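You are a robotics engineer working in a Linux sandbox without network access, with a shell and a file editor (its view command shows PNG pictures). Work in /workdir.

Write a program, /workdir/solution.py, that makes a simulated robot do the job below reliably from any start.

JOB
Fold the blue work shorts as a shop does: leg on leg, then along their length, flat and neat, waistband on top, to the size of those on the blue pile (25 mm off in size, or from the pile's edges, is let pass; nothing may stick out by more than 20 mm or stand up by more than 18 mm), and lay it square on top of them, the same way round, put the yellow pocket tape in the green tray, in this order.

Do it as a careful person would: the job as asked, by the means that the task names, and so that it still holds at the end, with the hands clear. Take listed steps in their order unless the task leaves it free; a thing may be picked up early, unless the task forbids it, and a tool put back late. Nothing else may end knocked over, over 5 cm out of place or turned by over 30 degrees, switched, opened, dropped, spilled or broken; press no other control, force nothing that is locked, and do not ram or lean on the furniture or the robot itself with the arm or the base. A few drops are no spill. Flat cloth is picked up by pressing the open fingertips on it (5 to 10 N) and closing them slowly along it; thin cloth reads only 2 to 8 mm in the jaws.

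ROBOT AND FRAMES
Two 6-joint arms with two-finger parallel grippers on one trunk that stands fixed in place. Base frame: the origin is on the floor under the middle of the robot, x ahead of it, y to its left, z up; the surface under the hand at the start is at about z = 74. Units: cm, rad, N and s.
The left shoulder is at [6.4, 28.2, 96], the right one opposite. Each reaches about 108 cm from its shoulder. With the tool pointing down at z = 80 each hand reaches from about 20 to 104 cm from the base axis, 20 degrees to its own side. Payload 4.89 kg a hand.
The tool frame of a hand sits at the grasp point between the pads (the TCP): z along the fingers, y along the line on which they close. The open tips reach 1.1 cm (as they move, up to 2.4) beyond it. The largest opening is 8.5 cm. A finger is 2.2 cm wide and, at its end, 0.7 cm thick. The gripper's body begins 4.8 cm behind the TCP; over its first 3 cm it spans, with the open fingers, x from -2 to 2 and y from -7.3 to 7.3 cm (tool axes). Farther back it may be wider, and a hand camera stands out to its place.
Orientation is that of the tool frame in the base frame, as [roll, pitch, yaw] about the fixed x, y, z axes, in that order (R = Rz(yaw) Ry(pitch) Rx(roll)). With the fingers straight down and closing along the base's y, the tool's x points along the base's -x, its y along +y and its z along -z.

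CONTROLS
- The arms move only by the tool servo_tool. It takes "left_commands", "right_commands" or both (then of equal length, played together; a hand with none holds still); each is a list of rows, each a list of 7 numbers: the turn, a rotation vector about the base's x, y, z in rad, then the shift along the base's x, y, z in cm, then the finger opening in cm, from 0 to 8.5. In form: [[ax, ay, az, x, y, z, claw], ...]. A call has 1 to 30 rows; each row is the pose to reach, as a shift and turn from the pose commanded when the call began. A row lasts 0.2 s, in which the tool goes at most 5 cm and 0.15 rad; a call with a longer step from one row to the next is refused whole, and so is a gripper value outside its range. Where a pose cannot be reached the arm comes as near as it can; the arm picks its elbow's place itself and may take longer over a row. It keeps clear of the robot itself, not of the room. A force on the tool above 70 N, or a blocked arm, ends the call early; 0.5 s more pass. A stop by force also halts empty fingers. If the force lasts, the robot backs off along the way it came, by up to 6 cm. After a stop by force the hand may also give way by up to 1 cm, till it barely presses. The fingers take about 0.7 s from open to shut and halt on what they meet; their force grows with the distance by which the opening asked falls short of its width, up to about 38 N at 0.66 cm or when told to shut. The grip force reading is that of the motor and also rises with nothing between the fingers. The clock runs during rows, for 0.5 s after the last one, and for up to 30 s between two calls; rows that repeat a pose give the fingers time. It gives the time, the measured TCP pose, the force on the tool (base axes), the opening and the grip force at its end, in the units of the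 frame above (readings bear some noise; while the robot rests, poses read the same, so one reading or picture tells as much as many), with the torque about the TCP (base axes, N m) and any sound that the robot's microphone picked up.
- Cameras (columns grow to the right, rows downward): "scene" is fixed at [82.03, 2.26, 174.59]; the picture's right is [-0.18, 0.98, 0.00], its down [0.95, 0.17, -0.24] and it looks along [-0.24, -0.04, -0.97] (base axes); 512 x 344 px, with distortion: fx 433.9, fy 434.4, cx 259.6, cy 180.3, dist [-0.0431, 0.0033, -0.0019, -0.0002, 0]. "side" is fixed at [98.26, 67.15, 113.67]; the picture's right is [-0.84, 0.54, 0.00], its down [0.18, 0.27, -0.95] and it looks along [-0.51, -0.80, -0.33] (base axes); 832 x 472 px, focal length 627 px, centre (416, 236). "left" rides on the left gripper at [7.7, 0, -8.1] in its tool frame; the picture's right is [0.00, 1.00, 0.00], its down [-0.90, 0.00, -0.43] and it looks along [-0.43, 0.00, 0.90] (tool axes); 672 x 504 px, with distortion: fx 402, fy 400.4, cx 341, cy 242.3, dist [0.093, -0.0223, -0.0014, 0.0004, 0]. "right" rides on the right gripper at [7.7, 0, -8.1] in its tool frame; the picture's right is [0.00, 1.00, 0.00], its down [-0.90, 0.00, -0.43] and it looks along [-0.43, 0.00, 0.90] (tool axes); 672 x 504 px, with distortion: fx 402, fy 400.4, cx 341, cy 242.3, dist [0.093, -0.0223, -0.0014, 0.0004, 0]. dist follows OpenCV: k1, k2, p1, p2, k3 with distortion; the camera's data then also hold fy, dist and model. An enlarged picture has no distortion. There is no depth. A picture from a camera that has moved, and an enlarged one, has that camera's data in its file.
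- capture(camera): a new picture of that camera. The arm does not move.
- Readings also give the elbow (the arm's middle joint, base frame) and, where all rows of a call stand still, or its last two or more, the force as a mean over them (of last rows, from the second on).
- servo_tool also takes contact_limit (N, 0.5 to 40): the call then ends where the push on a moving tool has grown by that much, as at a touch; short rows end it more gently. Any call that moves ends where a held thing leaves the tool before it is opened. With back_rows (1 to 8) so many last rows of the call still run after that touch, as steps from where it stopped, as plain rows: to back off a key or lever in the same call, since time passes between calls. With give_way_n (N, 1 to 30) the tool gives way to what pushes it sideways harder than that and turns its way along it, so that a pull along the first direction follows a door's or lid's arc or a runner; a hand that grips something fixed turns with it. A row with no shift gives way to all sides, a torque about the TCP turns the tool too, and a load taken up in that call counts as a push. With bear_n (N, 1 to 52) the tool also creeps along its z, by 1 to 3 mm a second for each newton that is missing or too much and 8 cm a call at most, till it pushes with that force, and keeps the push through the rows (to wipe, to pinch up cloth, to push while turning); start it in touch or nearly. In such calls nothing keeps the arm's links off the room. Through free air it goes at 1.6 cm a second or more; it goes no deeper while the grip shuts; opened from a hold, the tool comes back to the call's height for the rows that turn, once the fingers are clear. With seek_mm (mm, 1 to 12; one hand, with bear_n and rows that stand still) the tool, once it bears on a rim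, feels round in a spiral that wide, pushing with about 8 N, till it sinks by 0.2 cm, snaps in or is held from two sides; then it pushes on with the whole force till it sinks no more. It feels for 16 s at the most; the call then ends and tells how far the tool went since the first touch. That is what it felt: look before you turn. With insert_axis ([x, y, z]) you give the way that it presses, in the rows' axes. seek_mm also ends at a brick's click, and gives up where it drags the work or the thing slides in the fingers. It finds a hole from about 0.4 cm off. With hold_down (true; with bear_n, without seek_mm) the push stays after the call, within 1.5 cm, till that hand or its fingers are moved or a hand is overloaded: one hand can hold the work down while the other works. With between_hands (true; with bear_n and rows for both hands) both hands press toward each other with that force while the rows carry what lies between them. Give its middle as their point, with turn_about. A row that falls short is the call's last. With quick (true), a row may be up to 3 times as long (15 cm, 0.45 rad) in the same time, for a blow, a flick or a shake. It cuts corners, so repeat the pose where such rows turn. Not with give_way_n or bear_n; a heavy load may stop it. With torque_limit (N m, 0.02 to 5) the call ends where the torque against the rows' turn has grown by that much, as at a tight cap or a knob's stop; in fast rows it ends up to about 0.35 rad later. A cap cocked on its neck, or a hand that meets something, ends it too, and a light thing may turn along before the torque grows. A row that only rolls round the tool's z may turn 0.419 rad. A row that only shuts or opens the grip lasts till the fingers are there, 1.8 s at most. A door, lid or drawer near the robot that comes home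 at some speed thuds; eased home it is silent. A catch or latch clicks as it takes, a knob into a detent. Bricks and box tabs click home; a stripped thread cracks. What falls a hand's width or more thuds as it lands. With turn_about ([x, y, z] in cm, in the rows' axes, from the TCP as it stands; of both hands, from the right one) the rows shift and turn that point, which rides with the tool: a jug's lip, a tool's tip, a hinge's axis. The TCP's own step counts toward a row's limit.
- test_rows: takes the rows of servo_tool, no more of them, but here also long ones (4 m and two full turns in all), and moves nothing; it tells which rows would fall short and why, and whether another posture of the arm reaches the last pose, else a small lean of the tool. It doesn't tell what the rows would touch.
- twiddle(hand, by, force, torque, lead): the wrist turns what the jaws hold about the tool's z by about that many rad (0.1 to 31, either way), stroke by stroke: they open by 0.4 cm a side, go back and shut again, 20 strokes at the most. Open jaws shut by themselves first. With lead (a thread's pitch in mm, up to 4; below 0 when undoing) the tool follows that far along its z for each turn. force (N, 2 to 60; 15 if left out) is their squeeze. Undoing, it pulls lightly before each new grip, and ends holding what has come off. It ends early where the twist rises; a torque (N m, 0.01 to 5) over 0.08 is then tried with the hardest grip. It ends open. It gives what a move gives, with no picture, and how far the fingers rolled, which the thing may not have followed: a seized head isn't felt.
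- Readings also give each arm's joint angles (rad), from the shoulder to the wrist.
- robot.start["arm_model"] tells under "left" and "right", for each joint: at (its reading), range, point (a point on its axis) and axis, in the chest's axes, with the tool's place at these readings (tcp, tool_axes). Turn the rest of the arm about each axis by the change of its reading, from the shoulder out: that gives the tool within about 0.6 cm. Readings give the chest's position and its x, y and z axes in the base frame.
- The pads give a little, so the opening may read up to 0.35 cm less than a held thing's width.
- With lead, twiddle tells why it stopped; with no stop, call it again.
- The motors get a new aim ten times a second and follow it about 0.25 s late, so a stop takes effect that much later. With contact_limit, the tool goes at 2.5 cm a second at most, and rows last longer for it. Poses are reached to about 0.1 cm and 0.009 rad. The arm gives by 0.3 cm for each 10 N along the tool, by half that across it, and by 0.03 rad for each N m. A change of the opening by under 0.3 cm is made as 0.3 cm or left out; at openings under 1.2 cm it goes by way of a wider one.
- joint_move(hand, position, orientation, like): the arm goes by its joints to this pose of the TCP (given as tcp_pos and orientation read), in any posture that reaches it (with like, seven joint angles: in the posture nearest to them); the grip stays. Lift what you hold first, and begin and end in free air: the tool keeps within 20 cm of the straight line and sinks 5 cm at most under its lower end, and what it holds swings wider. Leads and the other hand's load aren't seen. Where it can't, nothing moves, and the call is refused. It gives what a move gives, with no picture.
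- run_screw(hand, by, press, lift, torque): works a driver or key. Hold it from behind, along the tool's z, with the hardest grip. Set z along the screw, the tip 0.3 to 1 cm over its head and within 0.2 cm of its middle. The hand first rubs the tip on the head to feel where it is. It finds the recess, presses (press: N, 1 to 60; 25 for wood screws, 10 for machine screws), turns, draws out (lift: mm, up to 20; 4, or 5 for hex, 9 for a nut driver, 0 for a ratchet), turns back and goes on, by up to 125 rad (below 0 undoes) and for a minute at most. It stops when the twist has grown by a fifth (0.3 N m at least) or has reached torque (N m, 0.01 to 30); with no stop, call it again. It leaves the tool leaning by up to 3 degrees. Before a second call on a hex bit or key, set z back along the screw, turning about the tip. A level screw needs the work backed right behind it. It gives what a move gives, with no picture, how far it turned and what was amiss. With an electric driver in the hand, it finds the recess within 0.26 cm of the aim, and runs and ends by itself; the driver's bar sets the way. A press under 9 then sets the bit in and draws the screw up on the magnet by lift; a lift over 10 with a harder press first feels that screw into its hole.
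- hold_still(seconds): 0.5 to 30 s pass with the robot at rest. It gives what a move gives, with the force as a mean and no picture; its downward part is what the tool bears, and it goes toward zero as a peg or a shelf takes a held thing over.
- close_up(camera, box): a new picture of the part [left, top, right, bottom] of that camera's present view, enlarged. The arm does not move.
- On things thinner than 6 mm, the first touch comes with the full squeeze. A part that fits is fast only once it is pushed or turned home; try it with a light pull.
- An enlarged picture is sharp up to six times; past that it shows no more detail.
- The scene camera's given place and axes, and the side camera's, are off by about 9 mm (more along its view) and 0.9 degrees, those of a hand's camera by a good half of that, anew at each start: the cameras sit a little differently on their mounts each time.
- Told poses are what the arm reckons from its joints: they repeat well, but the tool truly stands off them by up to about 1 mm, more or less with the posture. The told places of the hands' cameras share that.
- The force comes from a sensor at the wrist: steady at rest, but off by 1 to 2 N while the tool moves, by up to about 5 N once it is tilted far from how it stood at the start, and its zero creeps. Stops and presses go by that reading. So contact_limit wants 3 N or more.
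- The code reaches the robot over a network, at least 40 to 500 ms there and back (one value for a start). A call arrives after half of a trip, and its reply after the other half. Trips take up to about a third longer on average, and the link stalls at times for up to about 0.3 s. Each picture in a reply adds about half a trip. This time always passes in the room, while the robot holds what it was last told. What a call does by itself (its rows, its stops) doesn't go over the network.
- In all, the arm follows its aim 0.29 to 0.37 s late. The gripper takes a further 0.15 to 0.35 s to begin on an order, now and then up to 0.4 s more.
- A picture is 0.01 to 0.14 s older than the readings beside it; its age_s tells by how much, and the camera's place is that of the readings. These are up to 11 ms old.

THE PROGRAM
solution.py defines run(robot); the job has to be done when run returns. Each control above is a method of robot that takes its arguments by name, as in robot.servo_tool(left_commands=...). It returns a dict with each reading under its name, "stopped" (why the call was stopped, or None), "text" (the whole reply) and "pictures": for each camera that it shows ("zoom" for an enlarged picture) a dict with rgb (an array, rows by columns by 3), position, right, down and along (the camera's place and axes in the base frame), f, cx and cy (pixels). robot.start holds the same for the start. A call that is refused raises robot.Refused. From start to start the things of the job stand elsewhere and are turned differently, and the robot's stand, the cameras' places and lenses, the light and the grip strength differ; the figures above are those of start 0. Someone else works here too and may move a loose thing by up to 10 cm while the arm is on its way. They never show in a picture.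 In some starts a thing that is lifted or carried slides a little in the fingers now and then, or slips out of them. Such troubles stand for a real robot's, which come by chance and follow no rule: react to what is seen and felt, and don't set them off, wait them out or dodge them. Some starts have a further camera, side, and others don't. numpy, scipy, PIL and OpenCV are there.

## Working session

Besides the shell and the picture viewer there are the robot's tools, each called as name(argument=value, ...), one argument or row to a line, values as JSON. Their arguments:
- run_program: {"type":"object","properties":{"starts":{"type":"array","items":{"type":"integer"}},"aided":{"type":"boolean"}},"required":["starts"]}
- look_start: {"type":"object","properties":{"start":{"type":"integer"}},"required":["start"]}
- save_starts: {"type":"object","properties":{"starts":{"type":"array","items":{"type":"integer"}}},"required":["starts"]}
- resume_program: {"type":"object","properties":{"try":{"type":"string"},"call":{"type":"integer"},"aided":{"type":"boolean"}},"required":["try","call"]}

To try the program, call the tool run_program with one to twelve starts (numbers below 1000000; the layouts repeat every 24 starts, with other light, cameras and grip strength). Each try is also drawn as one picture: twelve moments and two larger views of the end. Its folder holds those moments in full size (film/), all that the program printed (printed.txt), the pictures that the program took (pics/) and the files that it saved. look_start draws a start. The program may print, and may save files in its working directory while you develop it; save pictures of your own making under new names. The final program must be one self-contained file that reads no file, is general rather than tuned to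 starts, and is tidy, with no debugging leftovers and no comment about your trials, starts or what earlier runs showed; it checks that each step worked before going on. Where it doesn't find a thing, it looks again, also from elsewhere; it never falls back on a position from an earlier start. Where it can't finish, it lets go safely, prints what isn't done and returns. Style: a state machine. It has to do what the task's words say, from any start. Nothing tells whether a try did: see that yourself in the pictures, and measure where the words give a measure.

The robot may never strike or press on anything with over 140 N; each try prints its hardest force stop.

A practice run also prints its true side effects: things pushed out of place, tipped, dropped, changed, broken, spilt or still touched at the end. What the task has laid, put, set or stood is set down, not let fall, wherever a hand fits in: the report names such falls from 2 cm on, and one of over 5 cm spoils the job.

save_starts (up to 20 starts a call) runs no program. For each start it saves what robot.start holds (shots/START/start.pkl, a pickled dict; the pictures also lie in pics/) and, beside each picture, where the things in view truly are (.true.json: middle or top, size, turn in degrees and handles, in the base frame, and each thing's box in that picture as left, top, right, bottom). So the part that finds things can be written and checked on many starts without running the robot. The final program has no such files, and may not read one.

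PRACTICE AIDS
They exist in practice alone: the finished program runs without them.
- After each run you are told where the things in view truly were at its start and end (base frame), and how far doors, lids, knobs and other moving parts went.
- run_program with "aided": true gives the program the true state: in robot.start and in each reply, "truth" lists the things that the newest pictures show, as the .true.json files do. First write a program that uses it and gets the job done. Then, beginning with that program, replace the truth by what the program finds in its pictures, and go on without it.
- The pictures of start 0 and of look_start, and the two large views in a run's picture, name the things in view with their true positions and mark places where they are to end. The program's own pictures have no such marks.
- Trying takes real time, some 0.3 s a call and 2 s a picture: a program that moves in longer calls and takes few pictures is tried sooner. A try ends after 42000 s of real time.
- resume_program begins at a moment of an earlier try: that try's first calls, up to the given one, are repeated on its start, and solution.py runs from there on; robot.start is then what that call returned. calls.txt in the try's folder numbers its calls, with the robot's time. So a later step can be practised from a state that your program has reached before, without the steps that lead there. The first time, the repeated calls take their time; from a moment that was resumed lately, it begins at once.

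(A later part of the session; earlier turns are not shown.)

View /tmp/a.png

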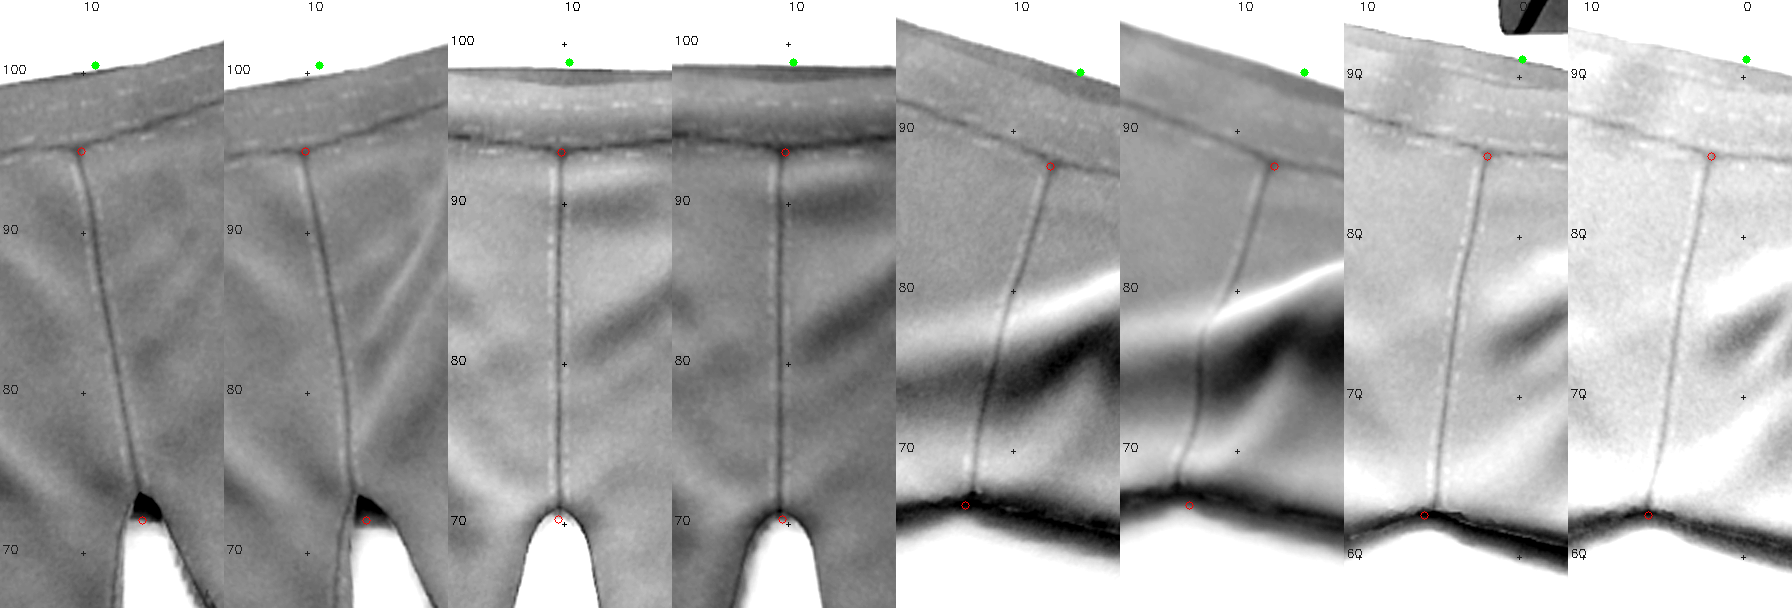

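```bash
cd /workdir; cat dev/core.py
```

```text
"""Folds the work shorts onto their pile, then puts the pocket tape in the tray.

Lengths are in cm and angles in degrees, in the robot's base frame.
"""
from collections import Counter, namedtuple
from enum import Enum, auto
from itertools import combinations, product

import cv2
import numpy as np
from scipy.ndimage import gaussian_filter1d, map_coordinates
from scipy.optimize import least_squares
from scipy.spatial.transform import Rotation

HANDS = ("left", "right")
SIDE = {"left": 1.0, "right": -1.0}
OTHER = {"left": "right", "right": "left"}
TABLE_Z = 74.0
UP = np.array([0.0, 0.0, 1.0])
DOWN = np.diag([-1.0, 1.0, -1.0])
WIDE = 8.5
FINGERTIP = 2.4

WAIST, BAND, SEAM, RISE, HIP, LENGTH = 37.6, 4.0, 23.0, 28.7, 27.3, 46.5
HALF_SHORTS = np.array([(0.0, 0.0), (0.0, WAIST / 2), (-27.0, HIP), (-LENGTH, 29.7), (-LENGTH, 5.5), (-RISE, 0.0)])
TAPE_LABEL_Z = TABLE_Z + 2.6
TAPE_GRIP_Z = TABLE_Z + 2.5
TRAY_MIDDLE_Z = TABLE_Z + 1.2
TRAY_OUTLINE = np.array([(-7.0, -4.3), (7.0, -4.3), (7.0, 4.3), (-7.0, 4.3)])
PILE_SIZE = np.array([26.9, 30.6])
PILE_TOP = TABLE_Z + 3.2
PILE_OUTLINE = np.array([(0.0, -0.2), (26.9, 0.0), (26.9, 19.0), (23.0, 19.0), (19.4, 21.2), (19.4, 28.8),
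                         (18.0, 28.9), (17.9, 30.4), (4.0, 29.0), (0.0, 27.3)])


# ---------------------------------------------------------------- geometry

def first(items):
    """The first item that is there, or None."""
    return next((item for item in items if item is not None), None)


def unit(v):
    v = np.asarray(v, float)
    return v / max(np.linalg.norm(v), 1e-9)


def dist(a, b):
    return float(np.linalg.norm(np.asarray(a, float) - b))


def mix(a, b, share):
    return a + share * (b - a)


def heading(v):
    return float(np.degrees(np.arctan2(v[1], v[0])))


def direction(degrees):
    return np.array([np.cos(np.radians(degrees)), np.sin(np.radians(degrees))])


def left_of(v):
    return np.array([-v[1], v[0]])


def wrap(degrees, period=360.0):
    return (degrees + period / 2) % period - period / 2


def at(xy, z):
    return np.array([xy[0], xy[1], z], float)


def turn(axis, degrees):
    return Rotation.from_rotvec(unit(axis) * np.radians(degrees)).as_matrix()


def tool(yaw, tilt=0.0, towards=None):
    """Fingers down and turned by yaw, then their tips swung by tilt towards a heading."""
    axis = at(-left_of(direction(yaw if towards is None else towards)), 0.0)
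    return turn(axis, tilt) @ turn(UP, yaw) @ DOWN


class Arm:
    """Closed-form reach and link positions of one arm."""

    OFFSET, UPPER, FORE, WRIST, TOOL = 13.3, 42.5, 39.2, 10.0, 24.2

    def __init__(self, start, hand):
        self.side = SIDE[hand]
        self.base = np.add(start["arm_model"][hand]["point"][0], start["chest position"])

    def azimuth(self, pos):
        d = np.asarray(pos[:2], float) - self.base[:2]
        return heading(d) + self.side * np.degrees(np.arcsin(self.OFFSET / max(np.linalg.norm(d), 14.0)))

    def wrist(self, pos, rot):
        centre = pos - self.TOOL * rot[:, 2]
        normal = at(left_of(direction(self.azimuth(centre))), 0.0)
        axis = unit(np.cross(rot[:, 2], normal))
        return centre, normal, axis, centre - self.WRIST * axis + self.side * self.OFFSET * normal

    def roll(self, pose):
        """How far the last joint is turned from the middle of its range."""
        axis = self.wrist(pose.pos, pose.rot)[2]
        return heading((-axis @ pose.rot[:, 0], axis @ pose.rot[:, 1]))

    def reaches(self, pos, rot, spare=1.5):
        _, normal, axis, wrist = self.wrist(pos, rot)
        return (17.0 < dist(wrist, self.base) < self.UPPER + self.FORE - spare
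                and abs(normal @ rot[:, 2]) < 0.9 and axis @ rot[:, 0] < 0.9)

    def leaning_path(self, tips, rot, spare=1.5):
        """Poses with the shut fingertips at the tips, all swung outward from rot as little as the reach asks."""
        axis = at(-left_of(direction(self.azimuth(tips[-1]))), 0.0)
        for tilt in np.arange(0.0, 100.0, 2.5):
            leaned = turn(axis, tilt) @ rot
            if leaned[2, 2] < 0.2 and all(self.reaches(tip - FINGERTIP * leaned[:, 2], leaned, spare) for tip in tips[::-1]):
                return [Pose(tip - FINGERTIP * leaned[:, 2], leaned) for tip in tips]
        return None

    def leaning(self, tip, rot):
        return first(self.leaning_path([tip], rot) or [])

    def spheres(self, pos, rot):
        """Centres and radii of balls that cover the arm and its hand."""
        centre, normal, axis, wrist = self.wrist(pos, rot)
        line, span = unit(wrist - self.base), dist(wrist, self.base)
        along = (self.UPPER ** 2 - self.FORE ** 2 + span ** 2) / (2 * span)
        elbow = self.base + along * line + np.sqrt(max(self.UPPER ** 2 - along ** 2, 0)) * np.cross(line, normal)
        inward = -self.side * self.OFFSET * normal
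        links = [(self.base + inward, elbow + inward, 7.5), (elbow + inward, elbow, 7.5), (elbow, wrist, 6.5),
                 (wrist, wrist + inward, 6.5), (wrist + inward - 3 * axis, centre, 6.5),
                 (centre - 3 * rot[:, 2], pos - 12 * rot[:, 2], 6.0),
                 (pos + rot @ [0, -5, -7], pos + rot @ [0, 5, -7], 4.0),
                 (pos + rot @ [0, -4, -1], pos + rot @ [0, 4, -1], 3.0),
                 (pos + rot @ [4, 0, -12], pos + rot @ [8, 0, -9], 4.0)]
        parts = [np.linspace([*a, r], [*b, r], int(dist(a, b) / 3) + 2) for a, b, r in links]
        return np.vstack(parts)


# ---------------------------------------------------------------- motion

class Trouble(Exception):
    """A step did not go as planned; the state machine decides how to go on."""


class Pose(namedtuple("Pose", "pos rot grip", defaults=(None, None, None))):

    @property
    def tip(self):
        return self.pos + FINGERTIP * self.rot[:, 2]


class Move:
    """Rows of 0.2 s for one or both hands, put together leg by leg and then played."""

    def __init__(self, body):
        self.body = body
        self.rows = [dict(body.aim)]
        self.hands = set()

    def end(self, hand):
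        return self.rows[-1][hand]

    def to(self, goals, step=4.5, rows=1, smooth=False):
        """A straight leg to the goals; what a goal leaves out stays as it is."""
        legs = {}
        for hand, goal in goals.items():
            start = self.end(hand)
            shift = np.zeros(3) if goal.pos is None else goal.pos - start.pos
            spin = np.zeros(3) if goal.rot is None else Rotation.from_matrix(goal.rot @ start.rot.T).as_rotvec()
            legs[hand] = start, shift, spin, 0.0 if goal.grip is None else goal.grip - start.grip
            rows = max(rows, np.linalg.norm(shift) / step, np.linalg.norm(spin) / (0.03 * max(step, 4.5)))
        count = int(np.ceil(rows * (1.5 if smooth else 1.0) - 1e-6))
        for s in np.arange(1, count + 1) / count:
            s = s * s * (3 - 2 * s) if smooth else s
            self.rows.append({**self.rows[-1], **{
                hand: Pose(start.pos + s * shift, Rotation.from_rotvec(s * spin).as_matrix() @ start.rot, start.grip + s * widen)
                for hand, (start, shift, spin, widen) in legs.items()}})
        self.hands.update(goals)
        return self

    def shift(self, hands, by, grip=None, **pace):
        return self.to({h: Pose(self.end(h).pos + by, None, grip) for h in hands}, **pace)

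    def wait(self, hands, rows, grip=None):
        """Stays in place but for a hair's breadth, as rows that stand still would each wait for the fingers."""
        for row in range(rows):
            self.to({h: Pose(self.end(h).pos + (0.05 * (-1) ** row, 0.0, 0.0), None,
                             None if grip is None else mix(self.end(h).grip, grip, 1 / (rows - row))) for h in hands})
        return self

    def run(self, **options):
        stopped = self.play(**options)
        if stopped:
            raise Trouble(stopped)

    def play(self, **options):
        """Returns why the robot stopped early, or None."""
        body, todo = self.body, self.rows[1:]
        while todo:
            rows = {h: np.array([self.command(body.aim[h], row[h]) for row in todo[:30]]) for h in self.hands}
            turned = np.max([np.linalg.norm(r[:, :3], axis=1) for r in rows.values()], axis=0)
            count = max(int(np.cumprod(turned < 2.0).sum()), 1)
            steps = np.vstack([np.diff(r[:count], axis=0, prepend=0.0) for r in rows.values()])
            quick = np.linalg.norm(steps[:, 3:6], axis=1).max() > 4.98 or np.linalg.norm(steps[:, :3], axis=1).max() > 0.149
            commands = {h + "_commands": np.round(r[:count], 4).tolist() for h, r in rows.items()}
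            body.state = body.robot.servo_tool(**commands, **options, **({"quick": True} if quick else {}))
            last, todo = todo[count - 1], todo[count:]
            for hand in self.hands:
                body.aim[hand] = Pose(body.pos(hand), body.rot(hand), last[hand].grip)
            if body.state["stopped"]:
                return body.state["stopped"]
            if any(dist(body.pos(h), last[h].pos) > 2.5 or dist(body.rot(h), last[h].rot) > 0.12 for h in self.hands):
                return "an arm fell short"
        return None

    @staticmethod
    def command(base, pose):
        return [*Rotation.from_matrix(pose.rot @ base.rot.T).as_rotvec(), *(pose.pos - base.pos), np.clip(pose.grip, 0.0, WIDE)]


class Body:
    """The robot's two hands: where they are, and what they see."""

    CAMERA = np.array([7.7, 0.0, -8.1])
    SIGHT = 21.0

    def __init__(self, robot):
        self.robot = robot
        self.state = robot.start
        self.arm = {h: Arm(robot.start, h) for h in HANDS}
        self.mounting = {h: np.zeros(6) for h in HANDS}
        self.aim = {h: Pose(self.pos(h), self.rot(h), WIDE if self.opening(h) > 1.6 else 0.0) for h in HANDS}

    def pos(self, hand):
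        return np.array(self.state[hand + "_tcp_pos"], float)

    def rot(self, hand):
        return Rotation.from_euler("xyz", self.state[hand + "_orientation"]).as_matrix()

    def opening(self, hand):
        return self.state[hand + "_opening"]

    def move(self):
        return Move(self)

    def gap(self, poses):
        """The least distance between the two arms."""
        a, b = (self.arm[h].spheres(poses[h].pos, poses[h].rot) for h in HANDS)
        return float((np.linalg.norm(a[:, None, :3] - b[:, :3], axis=2) - a[:, None, 3] - b[:, 3]).min())

    def viewpoint(self, hand, target, distance, yaw=None, least=0.0):
        """The most upright pose from which the camera sees a place on the table clear of the fingers."""
        arm = self.arm[hand]
        azimuth = arm.azimuth(target)
        side = at(left_of(direction(azimuth if yaw is None else yaw)), 0.0)
        for slant in np.radians(np.arange(least, 70.0, 4.0)):
            sight = at(np.sin(slant) * direction(azimuth), -np.cos(slant))
            y = unit(side - (side @ sight) * sight)
            z = turn(y, self.SIGHT) @ sight
            rot = np.column_stack([np.cross(y, z), y, z])
            pos = at(target, TABLE_Z) - distance * sight - rot @ self.CAMERA
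            if arm.reaches(pos, rot):
                return Pose(pos, rot, WIDE)
        raise Trouble("no view of that place")

    def capture(self, camera):
        """A picture, with the parts that the robot itself hides marked."""
        pic = dict(self.robot.capture(camera=camera)["pictures"][camera], camera=camera)
        pic["hidden"] = robot_mask(pic, camera, {h: (self.arm[h], self.pos(h), self.rot(h), self.opening(h)) for h in HANDS})
        return remounted(pic, self.mounting.get(camera, np.zeros(6)))


# ---------------------------------------------------------------- pictures

def camera_axes(pic):
    return np.array([pic["right"], pic["down"], pic["along"]], float).T


def remounted(pic, error):
    """The picture with its camera shifted and turned by the error, in the camera's own axes."""
    axes = camera_axes(pic)
    right, down, along = (axes @ Rotation.from_rotvec(error[3:], degrees=True).as_matrix()).T
    return {**pic, "position": pic["position"] + axes @ error[:3], "right": right, "down": down, "along": along}


def mounting_error(sightings):
    """The camera's error that makes its sightings of one mark agree, and the worst miss that is left."""
    def misses(x):
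        found = []
        for pic, point in sightings:
            moved = remounted(pic, x[:6])
            ray = camera_axes(moved) @ camera_axes(pic).T @ (point - pic["position"])
            found.append((moved["position"] + ray * (point[2] - moved["position"][2]) / ray[2])[:2] - x[6:])
        return np.ravel(found)

    fit = least_squares(lambda x: np.r_[misses(x) / 0.15, x[:6] / 0.5], np.r_[np.zeros(6), sightings[-1][1][:2]]).x
    return fit[:6], np.abs(misses(fit)).max()


def project(pic, points):
    d = np.asarray(points, np.float32) - np.float32(pic["position"])
    depth = d @ np.float32(pic["along"])
    safe = np.maximum(depth, 0.5)
    x, y = d @ np.float32(pic["right"]) / safe, d @ np.float32(pic["down"]) / safe
    k1, k2, p1, p2, _ = pic.get("dist", np.zeros(5))
    r2 = np.minimum(x * x + y * y, 1.5)
    gain = 1 + r2 * (k1 + r2 * k2)
    u = pic["cx"] + pic["f"] * (x * gain + 2 * p1 * x * y + p2 * (r2 + 2 * x * x))
    v = pic["cy"] + pic.get("fy", pic["f"]) * (y * gain + 2 * p2 * x * y + p1 * (r2 + 2 * y * y))
    return np.stack([u, v], -1).astype(np.float32), depth


def robot_mask(pic, camera, hands):
    mask = np.zeros(pic["rgb"].shape[:2], np.uint8)
    for hand, (arm, pos, rot, opening) in hands.items():
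        if hand == camera:
            for side in (-1, 1):
                inner = opening / 2 - 0.25
                finger = [(x, side * y, z) for x in (-1.4, 1.4) for y, z in
                          ((inner, 2.5 - 0.017 * opening ** 2), (inner + 1.5, 2.5 - 0.017 * opening ** 2),
                           (inner + 3.6, -3.5), (inner - 0.6, -5.0), (inner + 3.6, -5.0))]
                pixels, _ = project(pic, pos + np.array(finger) @ rot.T)
                cv2.fillConvexPoly(mask, cv2.convexHull(pixels.astype(np.int32)), 1)
        else:
            balls = arm.spheres(pos, rot)
            for pixel, depth, radius in zip(*project(pic, balls[:, :3]), balls[:, 3]):
                if depth > 8.0:
                    cv2.circle(mask, (int(pixel[0]), int(pixel[1])), int(1.15 * pic["f"] * radius / depth), 1, -1)
    return mask.astype(bool)


class Grid:
    """Square cells over the table's plane: columns run along x, rows along y."""

    CELL = 0.25
    ORIGIN = np.array([5.0, -80.0])
    SHAPE = (660, 540)
    XY = ORIGIN + CELL * np.dstack(np.meshgrid(np.arange(SHAPE[1]), np.arange(SHAPE[0])))

    @classmethod
    def cells(cls, xy):
        return np.round((np.asarray(xy) - cls.ORIGIN) / cls.CELL).astype(np.int32)

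    @classmethod
    def fill(cls, polygon):
        return cv2.fillPoly(np.zeros(cls.SHAPE, np.uint8), [cls.cells(polygon)], 1).astype(bool)

    @classmethod
    def read(cls, image, xy):
< truncated lines 356-399 >
...ith its colours taken relative to the table's."""

    def __init__(self, pic, z=TABLE_Z, table=None):
        pixels, depth = project(pic, np.dstack([Grid.XY, np.full(Grid.SHAPE, z)]))
        rgb = cv2.remap(pic["rgb"], pixels, None, cv2.INTER_LINEAR)
        free = np.uint8(~pic["hidden"])
        free[:2] = free[-2:] = free[:, :2] = free[:, -2:] = 0
        self.seen = cv2.remap(free, pixels, None, cv2.INTER_NEAREST).astype(bool) & (depth > 1.0)
        colour = np.log(cv2.GaussianBlur(rgb.astype(np.float32), (0, 0), 0.8) + 3.0)
        where = self.seen if table is None else self.seen & table
        samples = colour[where][::7] if where.sum() > 700 else colour.reshape(-1, 3)[::7]
        warm = 2 * samples[:, 0] - samples[:, 2]
        white = np.median(samples[warm >= np.percentile(warm, 85)], axis=0)
        colour -= white
        self.light = colour[..., 0]
        self.green = colour[..., 1] - colour[..., 0]
        self.blue = colour[..., 2] - colour[..., 0]
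        grey = np.log(cv2.GaussianBlur(pic["rgb"].astype(np.float32).sum(2), (0, 0), 0.7) + 10.0)
        self.grey = cv2.GaussianBlur(cv2.remap(grey, pixels, None, cv2.INTER_LINEAR), (0, 0), 0.8)

    def table(self):
        return self.seen & (self.light > -0.42) & (np.abs(self.blue) < 0.12) & (np.abs(self.green) < 0.07)

    def cloth(self):
        return (self.seen & (self.blue - 0.2 * self.light > 0.3) & (self.blue > -0.1) & (self.light < -0.3)
                & (self.green < 0.72 * self.blue + 0.08))

    def yellow(self):
        return self.seen & (self.blue < -0.55) & (self.green < 0.1) & (self.green > -0.4) & (self.light > -0.9)

    def tray(self):
        return self.seen & (self.green > 0.4) & (self.green - self.blue > 0.3)


def cloth_in(views):
    """Cells that some view shows as cloth and none as bare table."""
    return np.any([v.cloth() for v in views], axis=0) & ~np.any([v.table() for v in views], axis=0)


def best_span(values):
    """First and last index of the run with the largest sum."""
    total = np.r_[0.0, np.cumsum(values)]
    last = int(np.argmax(total - np.minimum.accumulate(total)))
    return int(np.argmin(total[:last + 1])), last


class Table:
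    """The rectangle of the table top; inward points from its near edge to its far edge."""

    def __init__(self, views):
        votes = np.zeros(Grid.SHAPE, np.float32)
        for v in views:
            plain = v.table()
            votes += np.where(plain, np.clip(1.4 + 5 * v.light, -0.3, 1), np.where(v.cloth() | v.tray(), -0.05, -1.0)) * v.seen
        votes = np.clip(votes, -1, 1) - 0.02
        parts = Grid.blobs(Grid.morph(votes > 0.5, cv2.MORPH_OPEN, 1.5), 1500.0)
        if not parts:
            raise Trouble("the table is not in view")
        (cx, cy), (w, h), angle = cv2.minAreaRect(Grid.outline(parts[0]).astype(np.float32))
        angle += 90.0 if w > h else 0.0
        angle += 180.0 if direction(angle) @ (cx, cy) < 0 else 0.0
        fits = [self.fit(votes, np.array([cx, cy]), angle + change) for change in np.arange(-6.0, 6.1, 1.0)]
        _, self.yaw, self.middle, self.half = max(fits, key=lambda f: f[0])
        self.yaw = wrap(self.yaw)
        self.inward = direction(self.yaw)
        self.across = left_of(self.inward)
        self.mask = self.clearance(Grid.XY) > 0.0

    @staticmethod
    def fit(votes, middle, yaw):
        steps = np.arange(-80.0, 80.0, 0.5)
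        axes = np.array([direction(yaw), left_of(direction(yaw))])
        cut = Grid.read(votes, middle + steps[:, None, None] * axes[0] + steps[None, :, None] * axes[1])
        rows, cols = (130, 190), (90, 230)
        for _ in range(3):
            rows = best_span(cut[:, cols[0]:cols[1]].sum(1))
            cols = best_span(cut[rows[0]:rows[1]].sum(0))
        spans = np.array([rows, cols]) * 0.5 - 80.25
        return cut[rows[0]:rows[1], cols[0]:cols[1]].sum(), yaw, middle + spans.mean(1) @ axes, np.diff(spans)[:, 0] / 2

    def clearance(self, xy):
        """How far a point lies inside the nearest edge."""
        d = np.asarray(xy) - self.middle
        return np.minimum(self.half[0] - np.abs(d @ self.inward), self.half[1] - np.abs(d @ self.across))


def inward_at(mask, point, radius=5.0):
    inside = Grid.XY[mask]
    return unit(inside[np.linalg.norm(inside - point, axis=1) < radius].mean(0) - point)


def corners(mask, radius=4.0):
    """Convex corners of an outline, the sharpest first, as (tip, inward direction, opening angle)."""
    size = 2 * int(radius / Grid.CELL) + 1
    disc = cv2.getStructuringElement(cv2.MORPH_ELLIPSE, (size, size)).astype(np.float32)
    line = Grid.outline(mask)
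    angle = 360.0 * Grid.read(cv2.filter2D(mask.astype(np.float32), -1, disc / disc.sum()), line)
    found = []
    for k in np.argsort(angle):
        if angle[k] > 150.0:
            break
        if all(dist(line[k], tip) > 1.5 * radius for tip, _, _ in found):
            found.append((line[k], inward_at(mask, line[k]), float(angle[k])))
    return found


class Frame:
    """Axes of a thing on the table: a runs along its length, b to the right of that."""

    def __init__(self, origin, yaw):
        self.origin, self.yaw = np.asarray(origin, float), yaw
        self.a = direction(yaw)
        self.b = -left_of(self.a)

    def place(self, ab):
        return self.origin + np.asarray(ab, float) @ np.array([self.a, self.b])

    def local(self, xy):
        return (np.asarray(xy) - self.origin) @ np.array([self.a, self.b]).T

    def moved(self, ab):
        return Frame(self.place(ab), self.yaw)

    def along(self, points, weights=None):
        """The frame shifted sideways and turned so that its a axis runs through the points."""
        slope, offset = np.polyfit(*self.local(points).T, 1, w=weights)
        return Frame(self.place((0.0, offset)), self.yaw - np.degrees(np.arctan(slope)))


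def patch(a_range, b_range, count=8):
    return np.array([(a, b) for a in np.linspace(*a_range, count) for b in np.linspace(*b_range, count)])


def line_between(start, end, spacing=0.5):
    return np.linspace(start, end, int(dist(start, end) / spacing) + 2)


def along_outline(polygon, spacing=1.0):
    return np.vstack([line_between(p, q, spacing)[:-1] for p, q in zip(polygon, np.roll(polygon, -1, axis=0))])


def whole_part(view, mask, table, least, most):
    """The largest part of the mask on the table, if its area is right and all of it is in the picture."""
    parts = Grid.blobs(Grid.morph(mask & (table.clearance(Grid.XY) > -1.0), cv2.MORPH_CLOSE, 0.5), least)
    return next((part for part in parts if Grid.area(part) < most and view.seen[Grid.morph(part, cv2.MORPH_DILATE, 0.5)].all()), None)


def find_tape(pic, table):
    view = TopView(pic, TAPE_LABEL_Z, table.mask)
    part = whole_part(view, view.yellow(), table, 8.0, 50.0)
    if part is None:
        return None
    label = part & (view.light < -0.7) & (view.blue > -0.3)
    return Frame(Grid.XY[label if Grid.area(label) > 2.0 else part].mean(0), table.yaw)


def find_tray(pic, table):
    view = TopView(pic, TRAY_MIDDLE_Z, table.mask)
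    part = whole_part(view, view.tray(), table, 70.0, 250.0)
    if part is None:
        return None
    middle, (w, h), angle = cv2.minAreaRect(Grid.outline(part).astype(np.float32))
    return Frame(middle, angle + (90.0 if h > w else 0.0))


def find_pile(pics, table):
    """The pile's frame, from the corner where its fold meets its straight side."""
    views = [TopView(pic, PILE_TOP - 0.6, table.mask) for pic in pics]
    cloth = Grid.morph(cloth_in(views) & (table.clearance(Grid.XY) > -2.0), cv2.MORPH_CLOSE, 0.5)
    votes = (cloth.astype(np.float32) - (np.any([v.table() for v in views], axis=0) & ~cloth))[::4, ::4]
    middle, best = PILE_SIZE / 2, (-np.inf,)
    for yaw in range(0, 360, 6):
        shape = np.round(Frame((25, 25), yaw).place(PILE_OUTLINE - middle) * 16).astype(np.int32)
        inside = cv2.fillPoly(np.zeros((51, 51), np.uint8), [shape], 1, shift=4)
        ring = cv2.dilate(inside, np.ones((5, 5), np.uint8)) - inside
        score = cv2.filter2D(votes, -1, (inside / inside.sum() - ring / ring.sum()).astype(np.float32) / 2)
        cell = np.unravel_index(np.argmax(score), score.shape)
        best = max(best, (score[cell], yaw, *Grid.XY[::4, ::4][cell]))
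    if best[0] < 0.7:
        return None
    outside, rim = Grid.outside(cloth), along_outline(PILE_OUTLINE) - middle
    start = np.array(best[1:])
    fit = least_squares(lambda p: outside(Frame(p[1:] + start[1:] - 10.0, p[0] + start[0] - 10.0).place(rim)), [10.0] * 3,
                        loss="cauchy", f_scale=0.5, diff_step=0.01).x + start - 10.0
    return Frame(fit[1:], wrap(fit[0])).moved(-middle)


Waist = namedtuple("Waist", "seam grips whole")


class Shorts:
    """The shorts as they lie on the table, seen from above."""

    def __init__(self, views, mask):
        self.views, self.mask = views, mask
        self.outside = Grid.outside(mask)
        self.middle = Grid.XY[mask].mean(0)
        self.area = Grid.area(mask)
        self.seen = np.any([view.seen for view in views], axis=0)

    def all_in_view(self, table):
        rim = Grid.morph(self.mask, cv2.MORPH_DILATE, 1.0) & ~self.mask & table.mask
        return bool(rim.any() and self.seen[rim].mean() > 0.95)

    def edge(self, start, way, most):
        """How far one goes from start before leaving the cloth."""
        steps = np.arange(0.0, most, 0.1)
        inside = self.outside(start + steps[:, None] * way) < 0.0
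        return most if inside.all() else float(steps[np.argmin(inside)])

    def trace(self, course, stray):
        """Follows a stitched line that keeps within stray of the course; gives its points and how plain each is."""
        along = np.gradient(course, axis=0)
        across = along[:, ::-1] * (-1.0, 1.0) / np.maximum(np.linalg.norm(along, axis=1, keepdims=True), 1e-9)
        strip = course[:, None] + np.arange(-stray - 0.5, stray + 0.51, 0.25)[:, None] * across[:, None]
        gain = 0.0
        for view in self.views:
            grey = Grid.sample(view.grey, strip)
            valley = np.minimum(grey[:, :-4], grey[:, 4:]) - grey[:, 2:-2]
            faint = np.maximum(grey[:, :-4], grey[:, 4:]) - grey[:, 2:-2] < 0.2
            gain = np.maximum(gain, np.clip((valley - 0.008) / 0.018, 0.0, 1.4) * faint * Grid.read(view.seen, strip[:, 2:-2]))
        gain *= self.outside(strip[:, 2:-2]) < -0.9
        total, steps = gain[0], []
        for row in gain[1:]:
            ways = np.array([np.r_[-np.inf, total[:-1]] - 0.3, total, np.r_[total[1:], -np.inf] - 0.3])
            total = ways.max(0) + row
            steps.append(ways.argmax(0) - 1)
        path = [int(total.argmax())]
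        for step in steps[::-1]:
            path.insert(0, path[0] + step[path[0]])
        index = np.arange(len(gain))
        return strip[index, np.add(path, 2)], np.minimum(gain[index, path], 1.0)

    def waist(self):
        """The waistband, if its line and the centre seam that meets it are in view."""
        core = Grid.depth(self.mask) > BAND + 0.4
        if Grid.area(core) < 100.0:
            return None
        course = gaussian_filter1d(Grid.outline(core), 6.0, axis=0, mode="wrap")[::2]
        points, plain = self.trace(np.vstack([course, course[:70]]), 2.0)
        for _ in range(4):
            first, last = best_span(plain - 0.6)
            if last - first < 20:
                return None
            band = points[first:last]
            plain[np.isin(np.arange(len(plain)) % len(course), np.arange(first, last) % len(course))] = 0.0
            frame = Frame(band[len(band) // 2], heading(band[-4] - band[3]) + 90.0)
            if self.outside(frame.place((3.0, 0.0))) < self.outside(frame.place((-3.0, 0.0))):
                frame = Frame(frame.origin, frame.yaw + 180.0)
            seam, sure = self.trace(line_between(*frame.place([(-3.0, 0.0), (-17.0, 0.0)])), dist(band[0], band[-1]) / 2 + 4.0)
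            if sure.mean() > 0.7:
                frame = frame.along(seam, sure)
                frame = frame.moved((frame.local(band[np.argmin(np.abs(frame.local(band)[:, 1]))])[0], 0.0))
                halves = [self.band_half(frame, side) for side in (-1.0, 1.0)]
                if all(halves) and dist(halves[0][0], halves[1][0]) > 19.0:
                    return Waist(self.seam(frame), [half[:2] for half in halves], all(half[2] for half in halves))
        return None

    def band_half(self, frame, side):
        """A place on the band's line to one side of the seam, the way to the band's edge there, and if that is its corner."""
        points, plain = self.trace(line_between(frame.origin, frame.place((0.0, side * WAIST / 2))), 6.0)
        last = int(np.argmax(np.cumsum(plain - 0.45)))
        if last < 14 or abs(frame.local(points[2])[0]) > 1.5:
            return None
        way = unit(points[last - 2] - points[max(last - 18, 0)])
        outward = side * left_of(way)
        start = points[last - 6]
        run = self.edge(start + 1.2 * outward, way, 10.0)
        length = dist(start, frame.origin) + run
        length = length if length < WAIST / 2 + 2.0 else min(dist(points[last], frame.origin) + 0.7, WAIST / 2)
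        if length > 15.5:
            return start + (length - dist(start, frame.origin) - 2.2) * way, outward, True
        return points[int(np.clip(4.0 * length - 42.0, 6, last - 4))], outward, False

    def seam(self, frame):
        """Both ends of the centre seam, at the band's line and at the crotch, if all of it lies open."""
        points, plain = self.trace(line_between(*frame.place([(-1.0, 0.0), (2.0 - SEAM, 0.0)])), 3.0)
        if plain.mean() < 0.6 or plain[-12:].mean() < 0.4:
            return None
        top = frame.along(points[:14], plain[:14] + 0.01).origin
        end = frame.along(points[-14:], plain[-14:] + 0.01).moved((4.0 - SEAM, 0.0))
        crotch = end.place((-self.edge(end.origin, -end.a, 10.0), 0.0))
        return (top, crotch) if -2.5 < dist(top, crotch) - SEAM < 3.5 else None

    def doubled(self, guess):
        """The frame at the waist's end of the fold of shorts that lie leg on leg."""
        frame = guess
        for _ in range(2):
            starts = frame.place([(a, 10.0) for a in np.arange(-26.0, -3.9, 1.0)])
            frame = frame.along([start - self.edge(start, -frame.b, 16.0) * frame.b for start in starts])
        ahead = np.median([self.edge(frame.place((-10.0, b)), frame.a, 18.0) for b in np.arange(2.0, 14.0)])
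        return frame.moved((ahead - 10.0, 0.0))

    def covers(self, polygon, table, margin):
        """The share of a shape, but for a margin and what lies off the table, that is cloth."""
        core = (Grid.depth(Grid.fill(polygon)) > margin) & (table.clearance(Grid.XY) > 2.0) & self.seen
        return float(self.mask[core].mean()) if core.any() else 0.0

    def beyond(self, polygon):
        """How far the cloth sticks out of a shape."""
        return float(Grid.depth(~Grid.fill(polygon))[self.mask].max())
```

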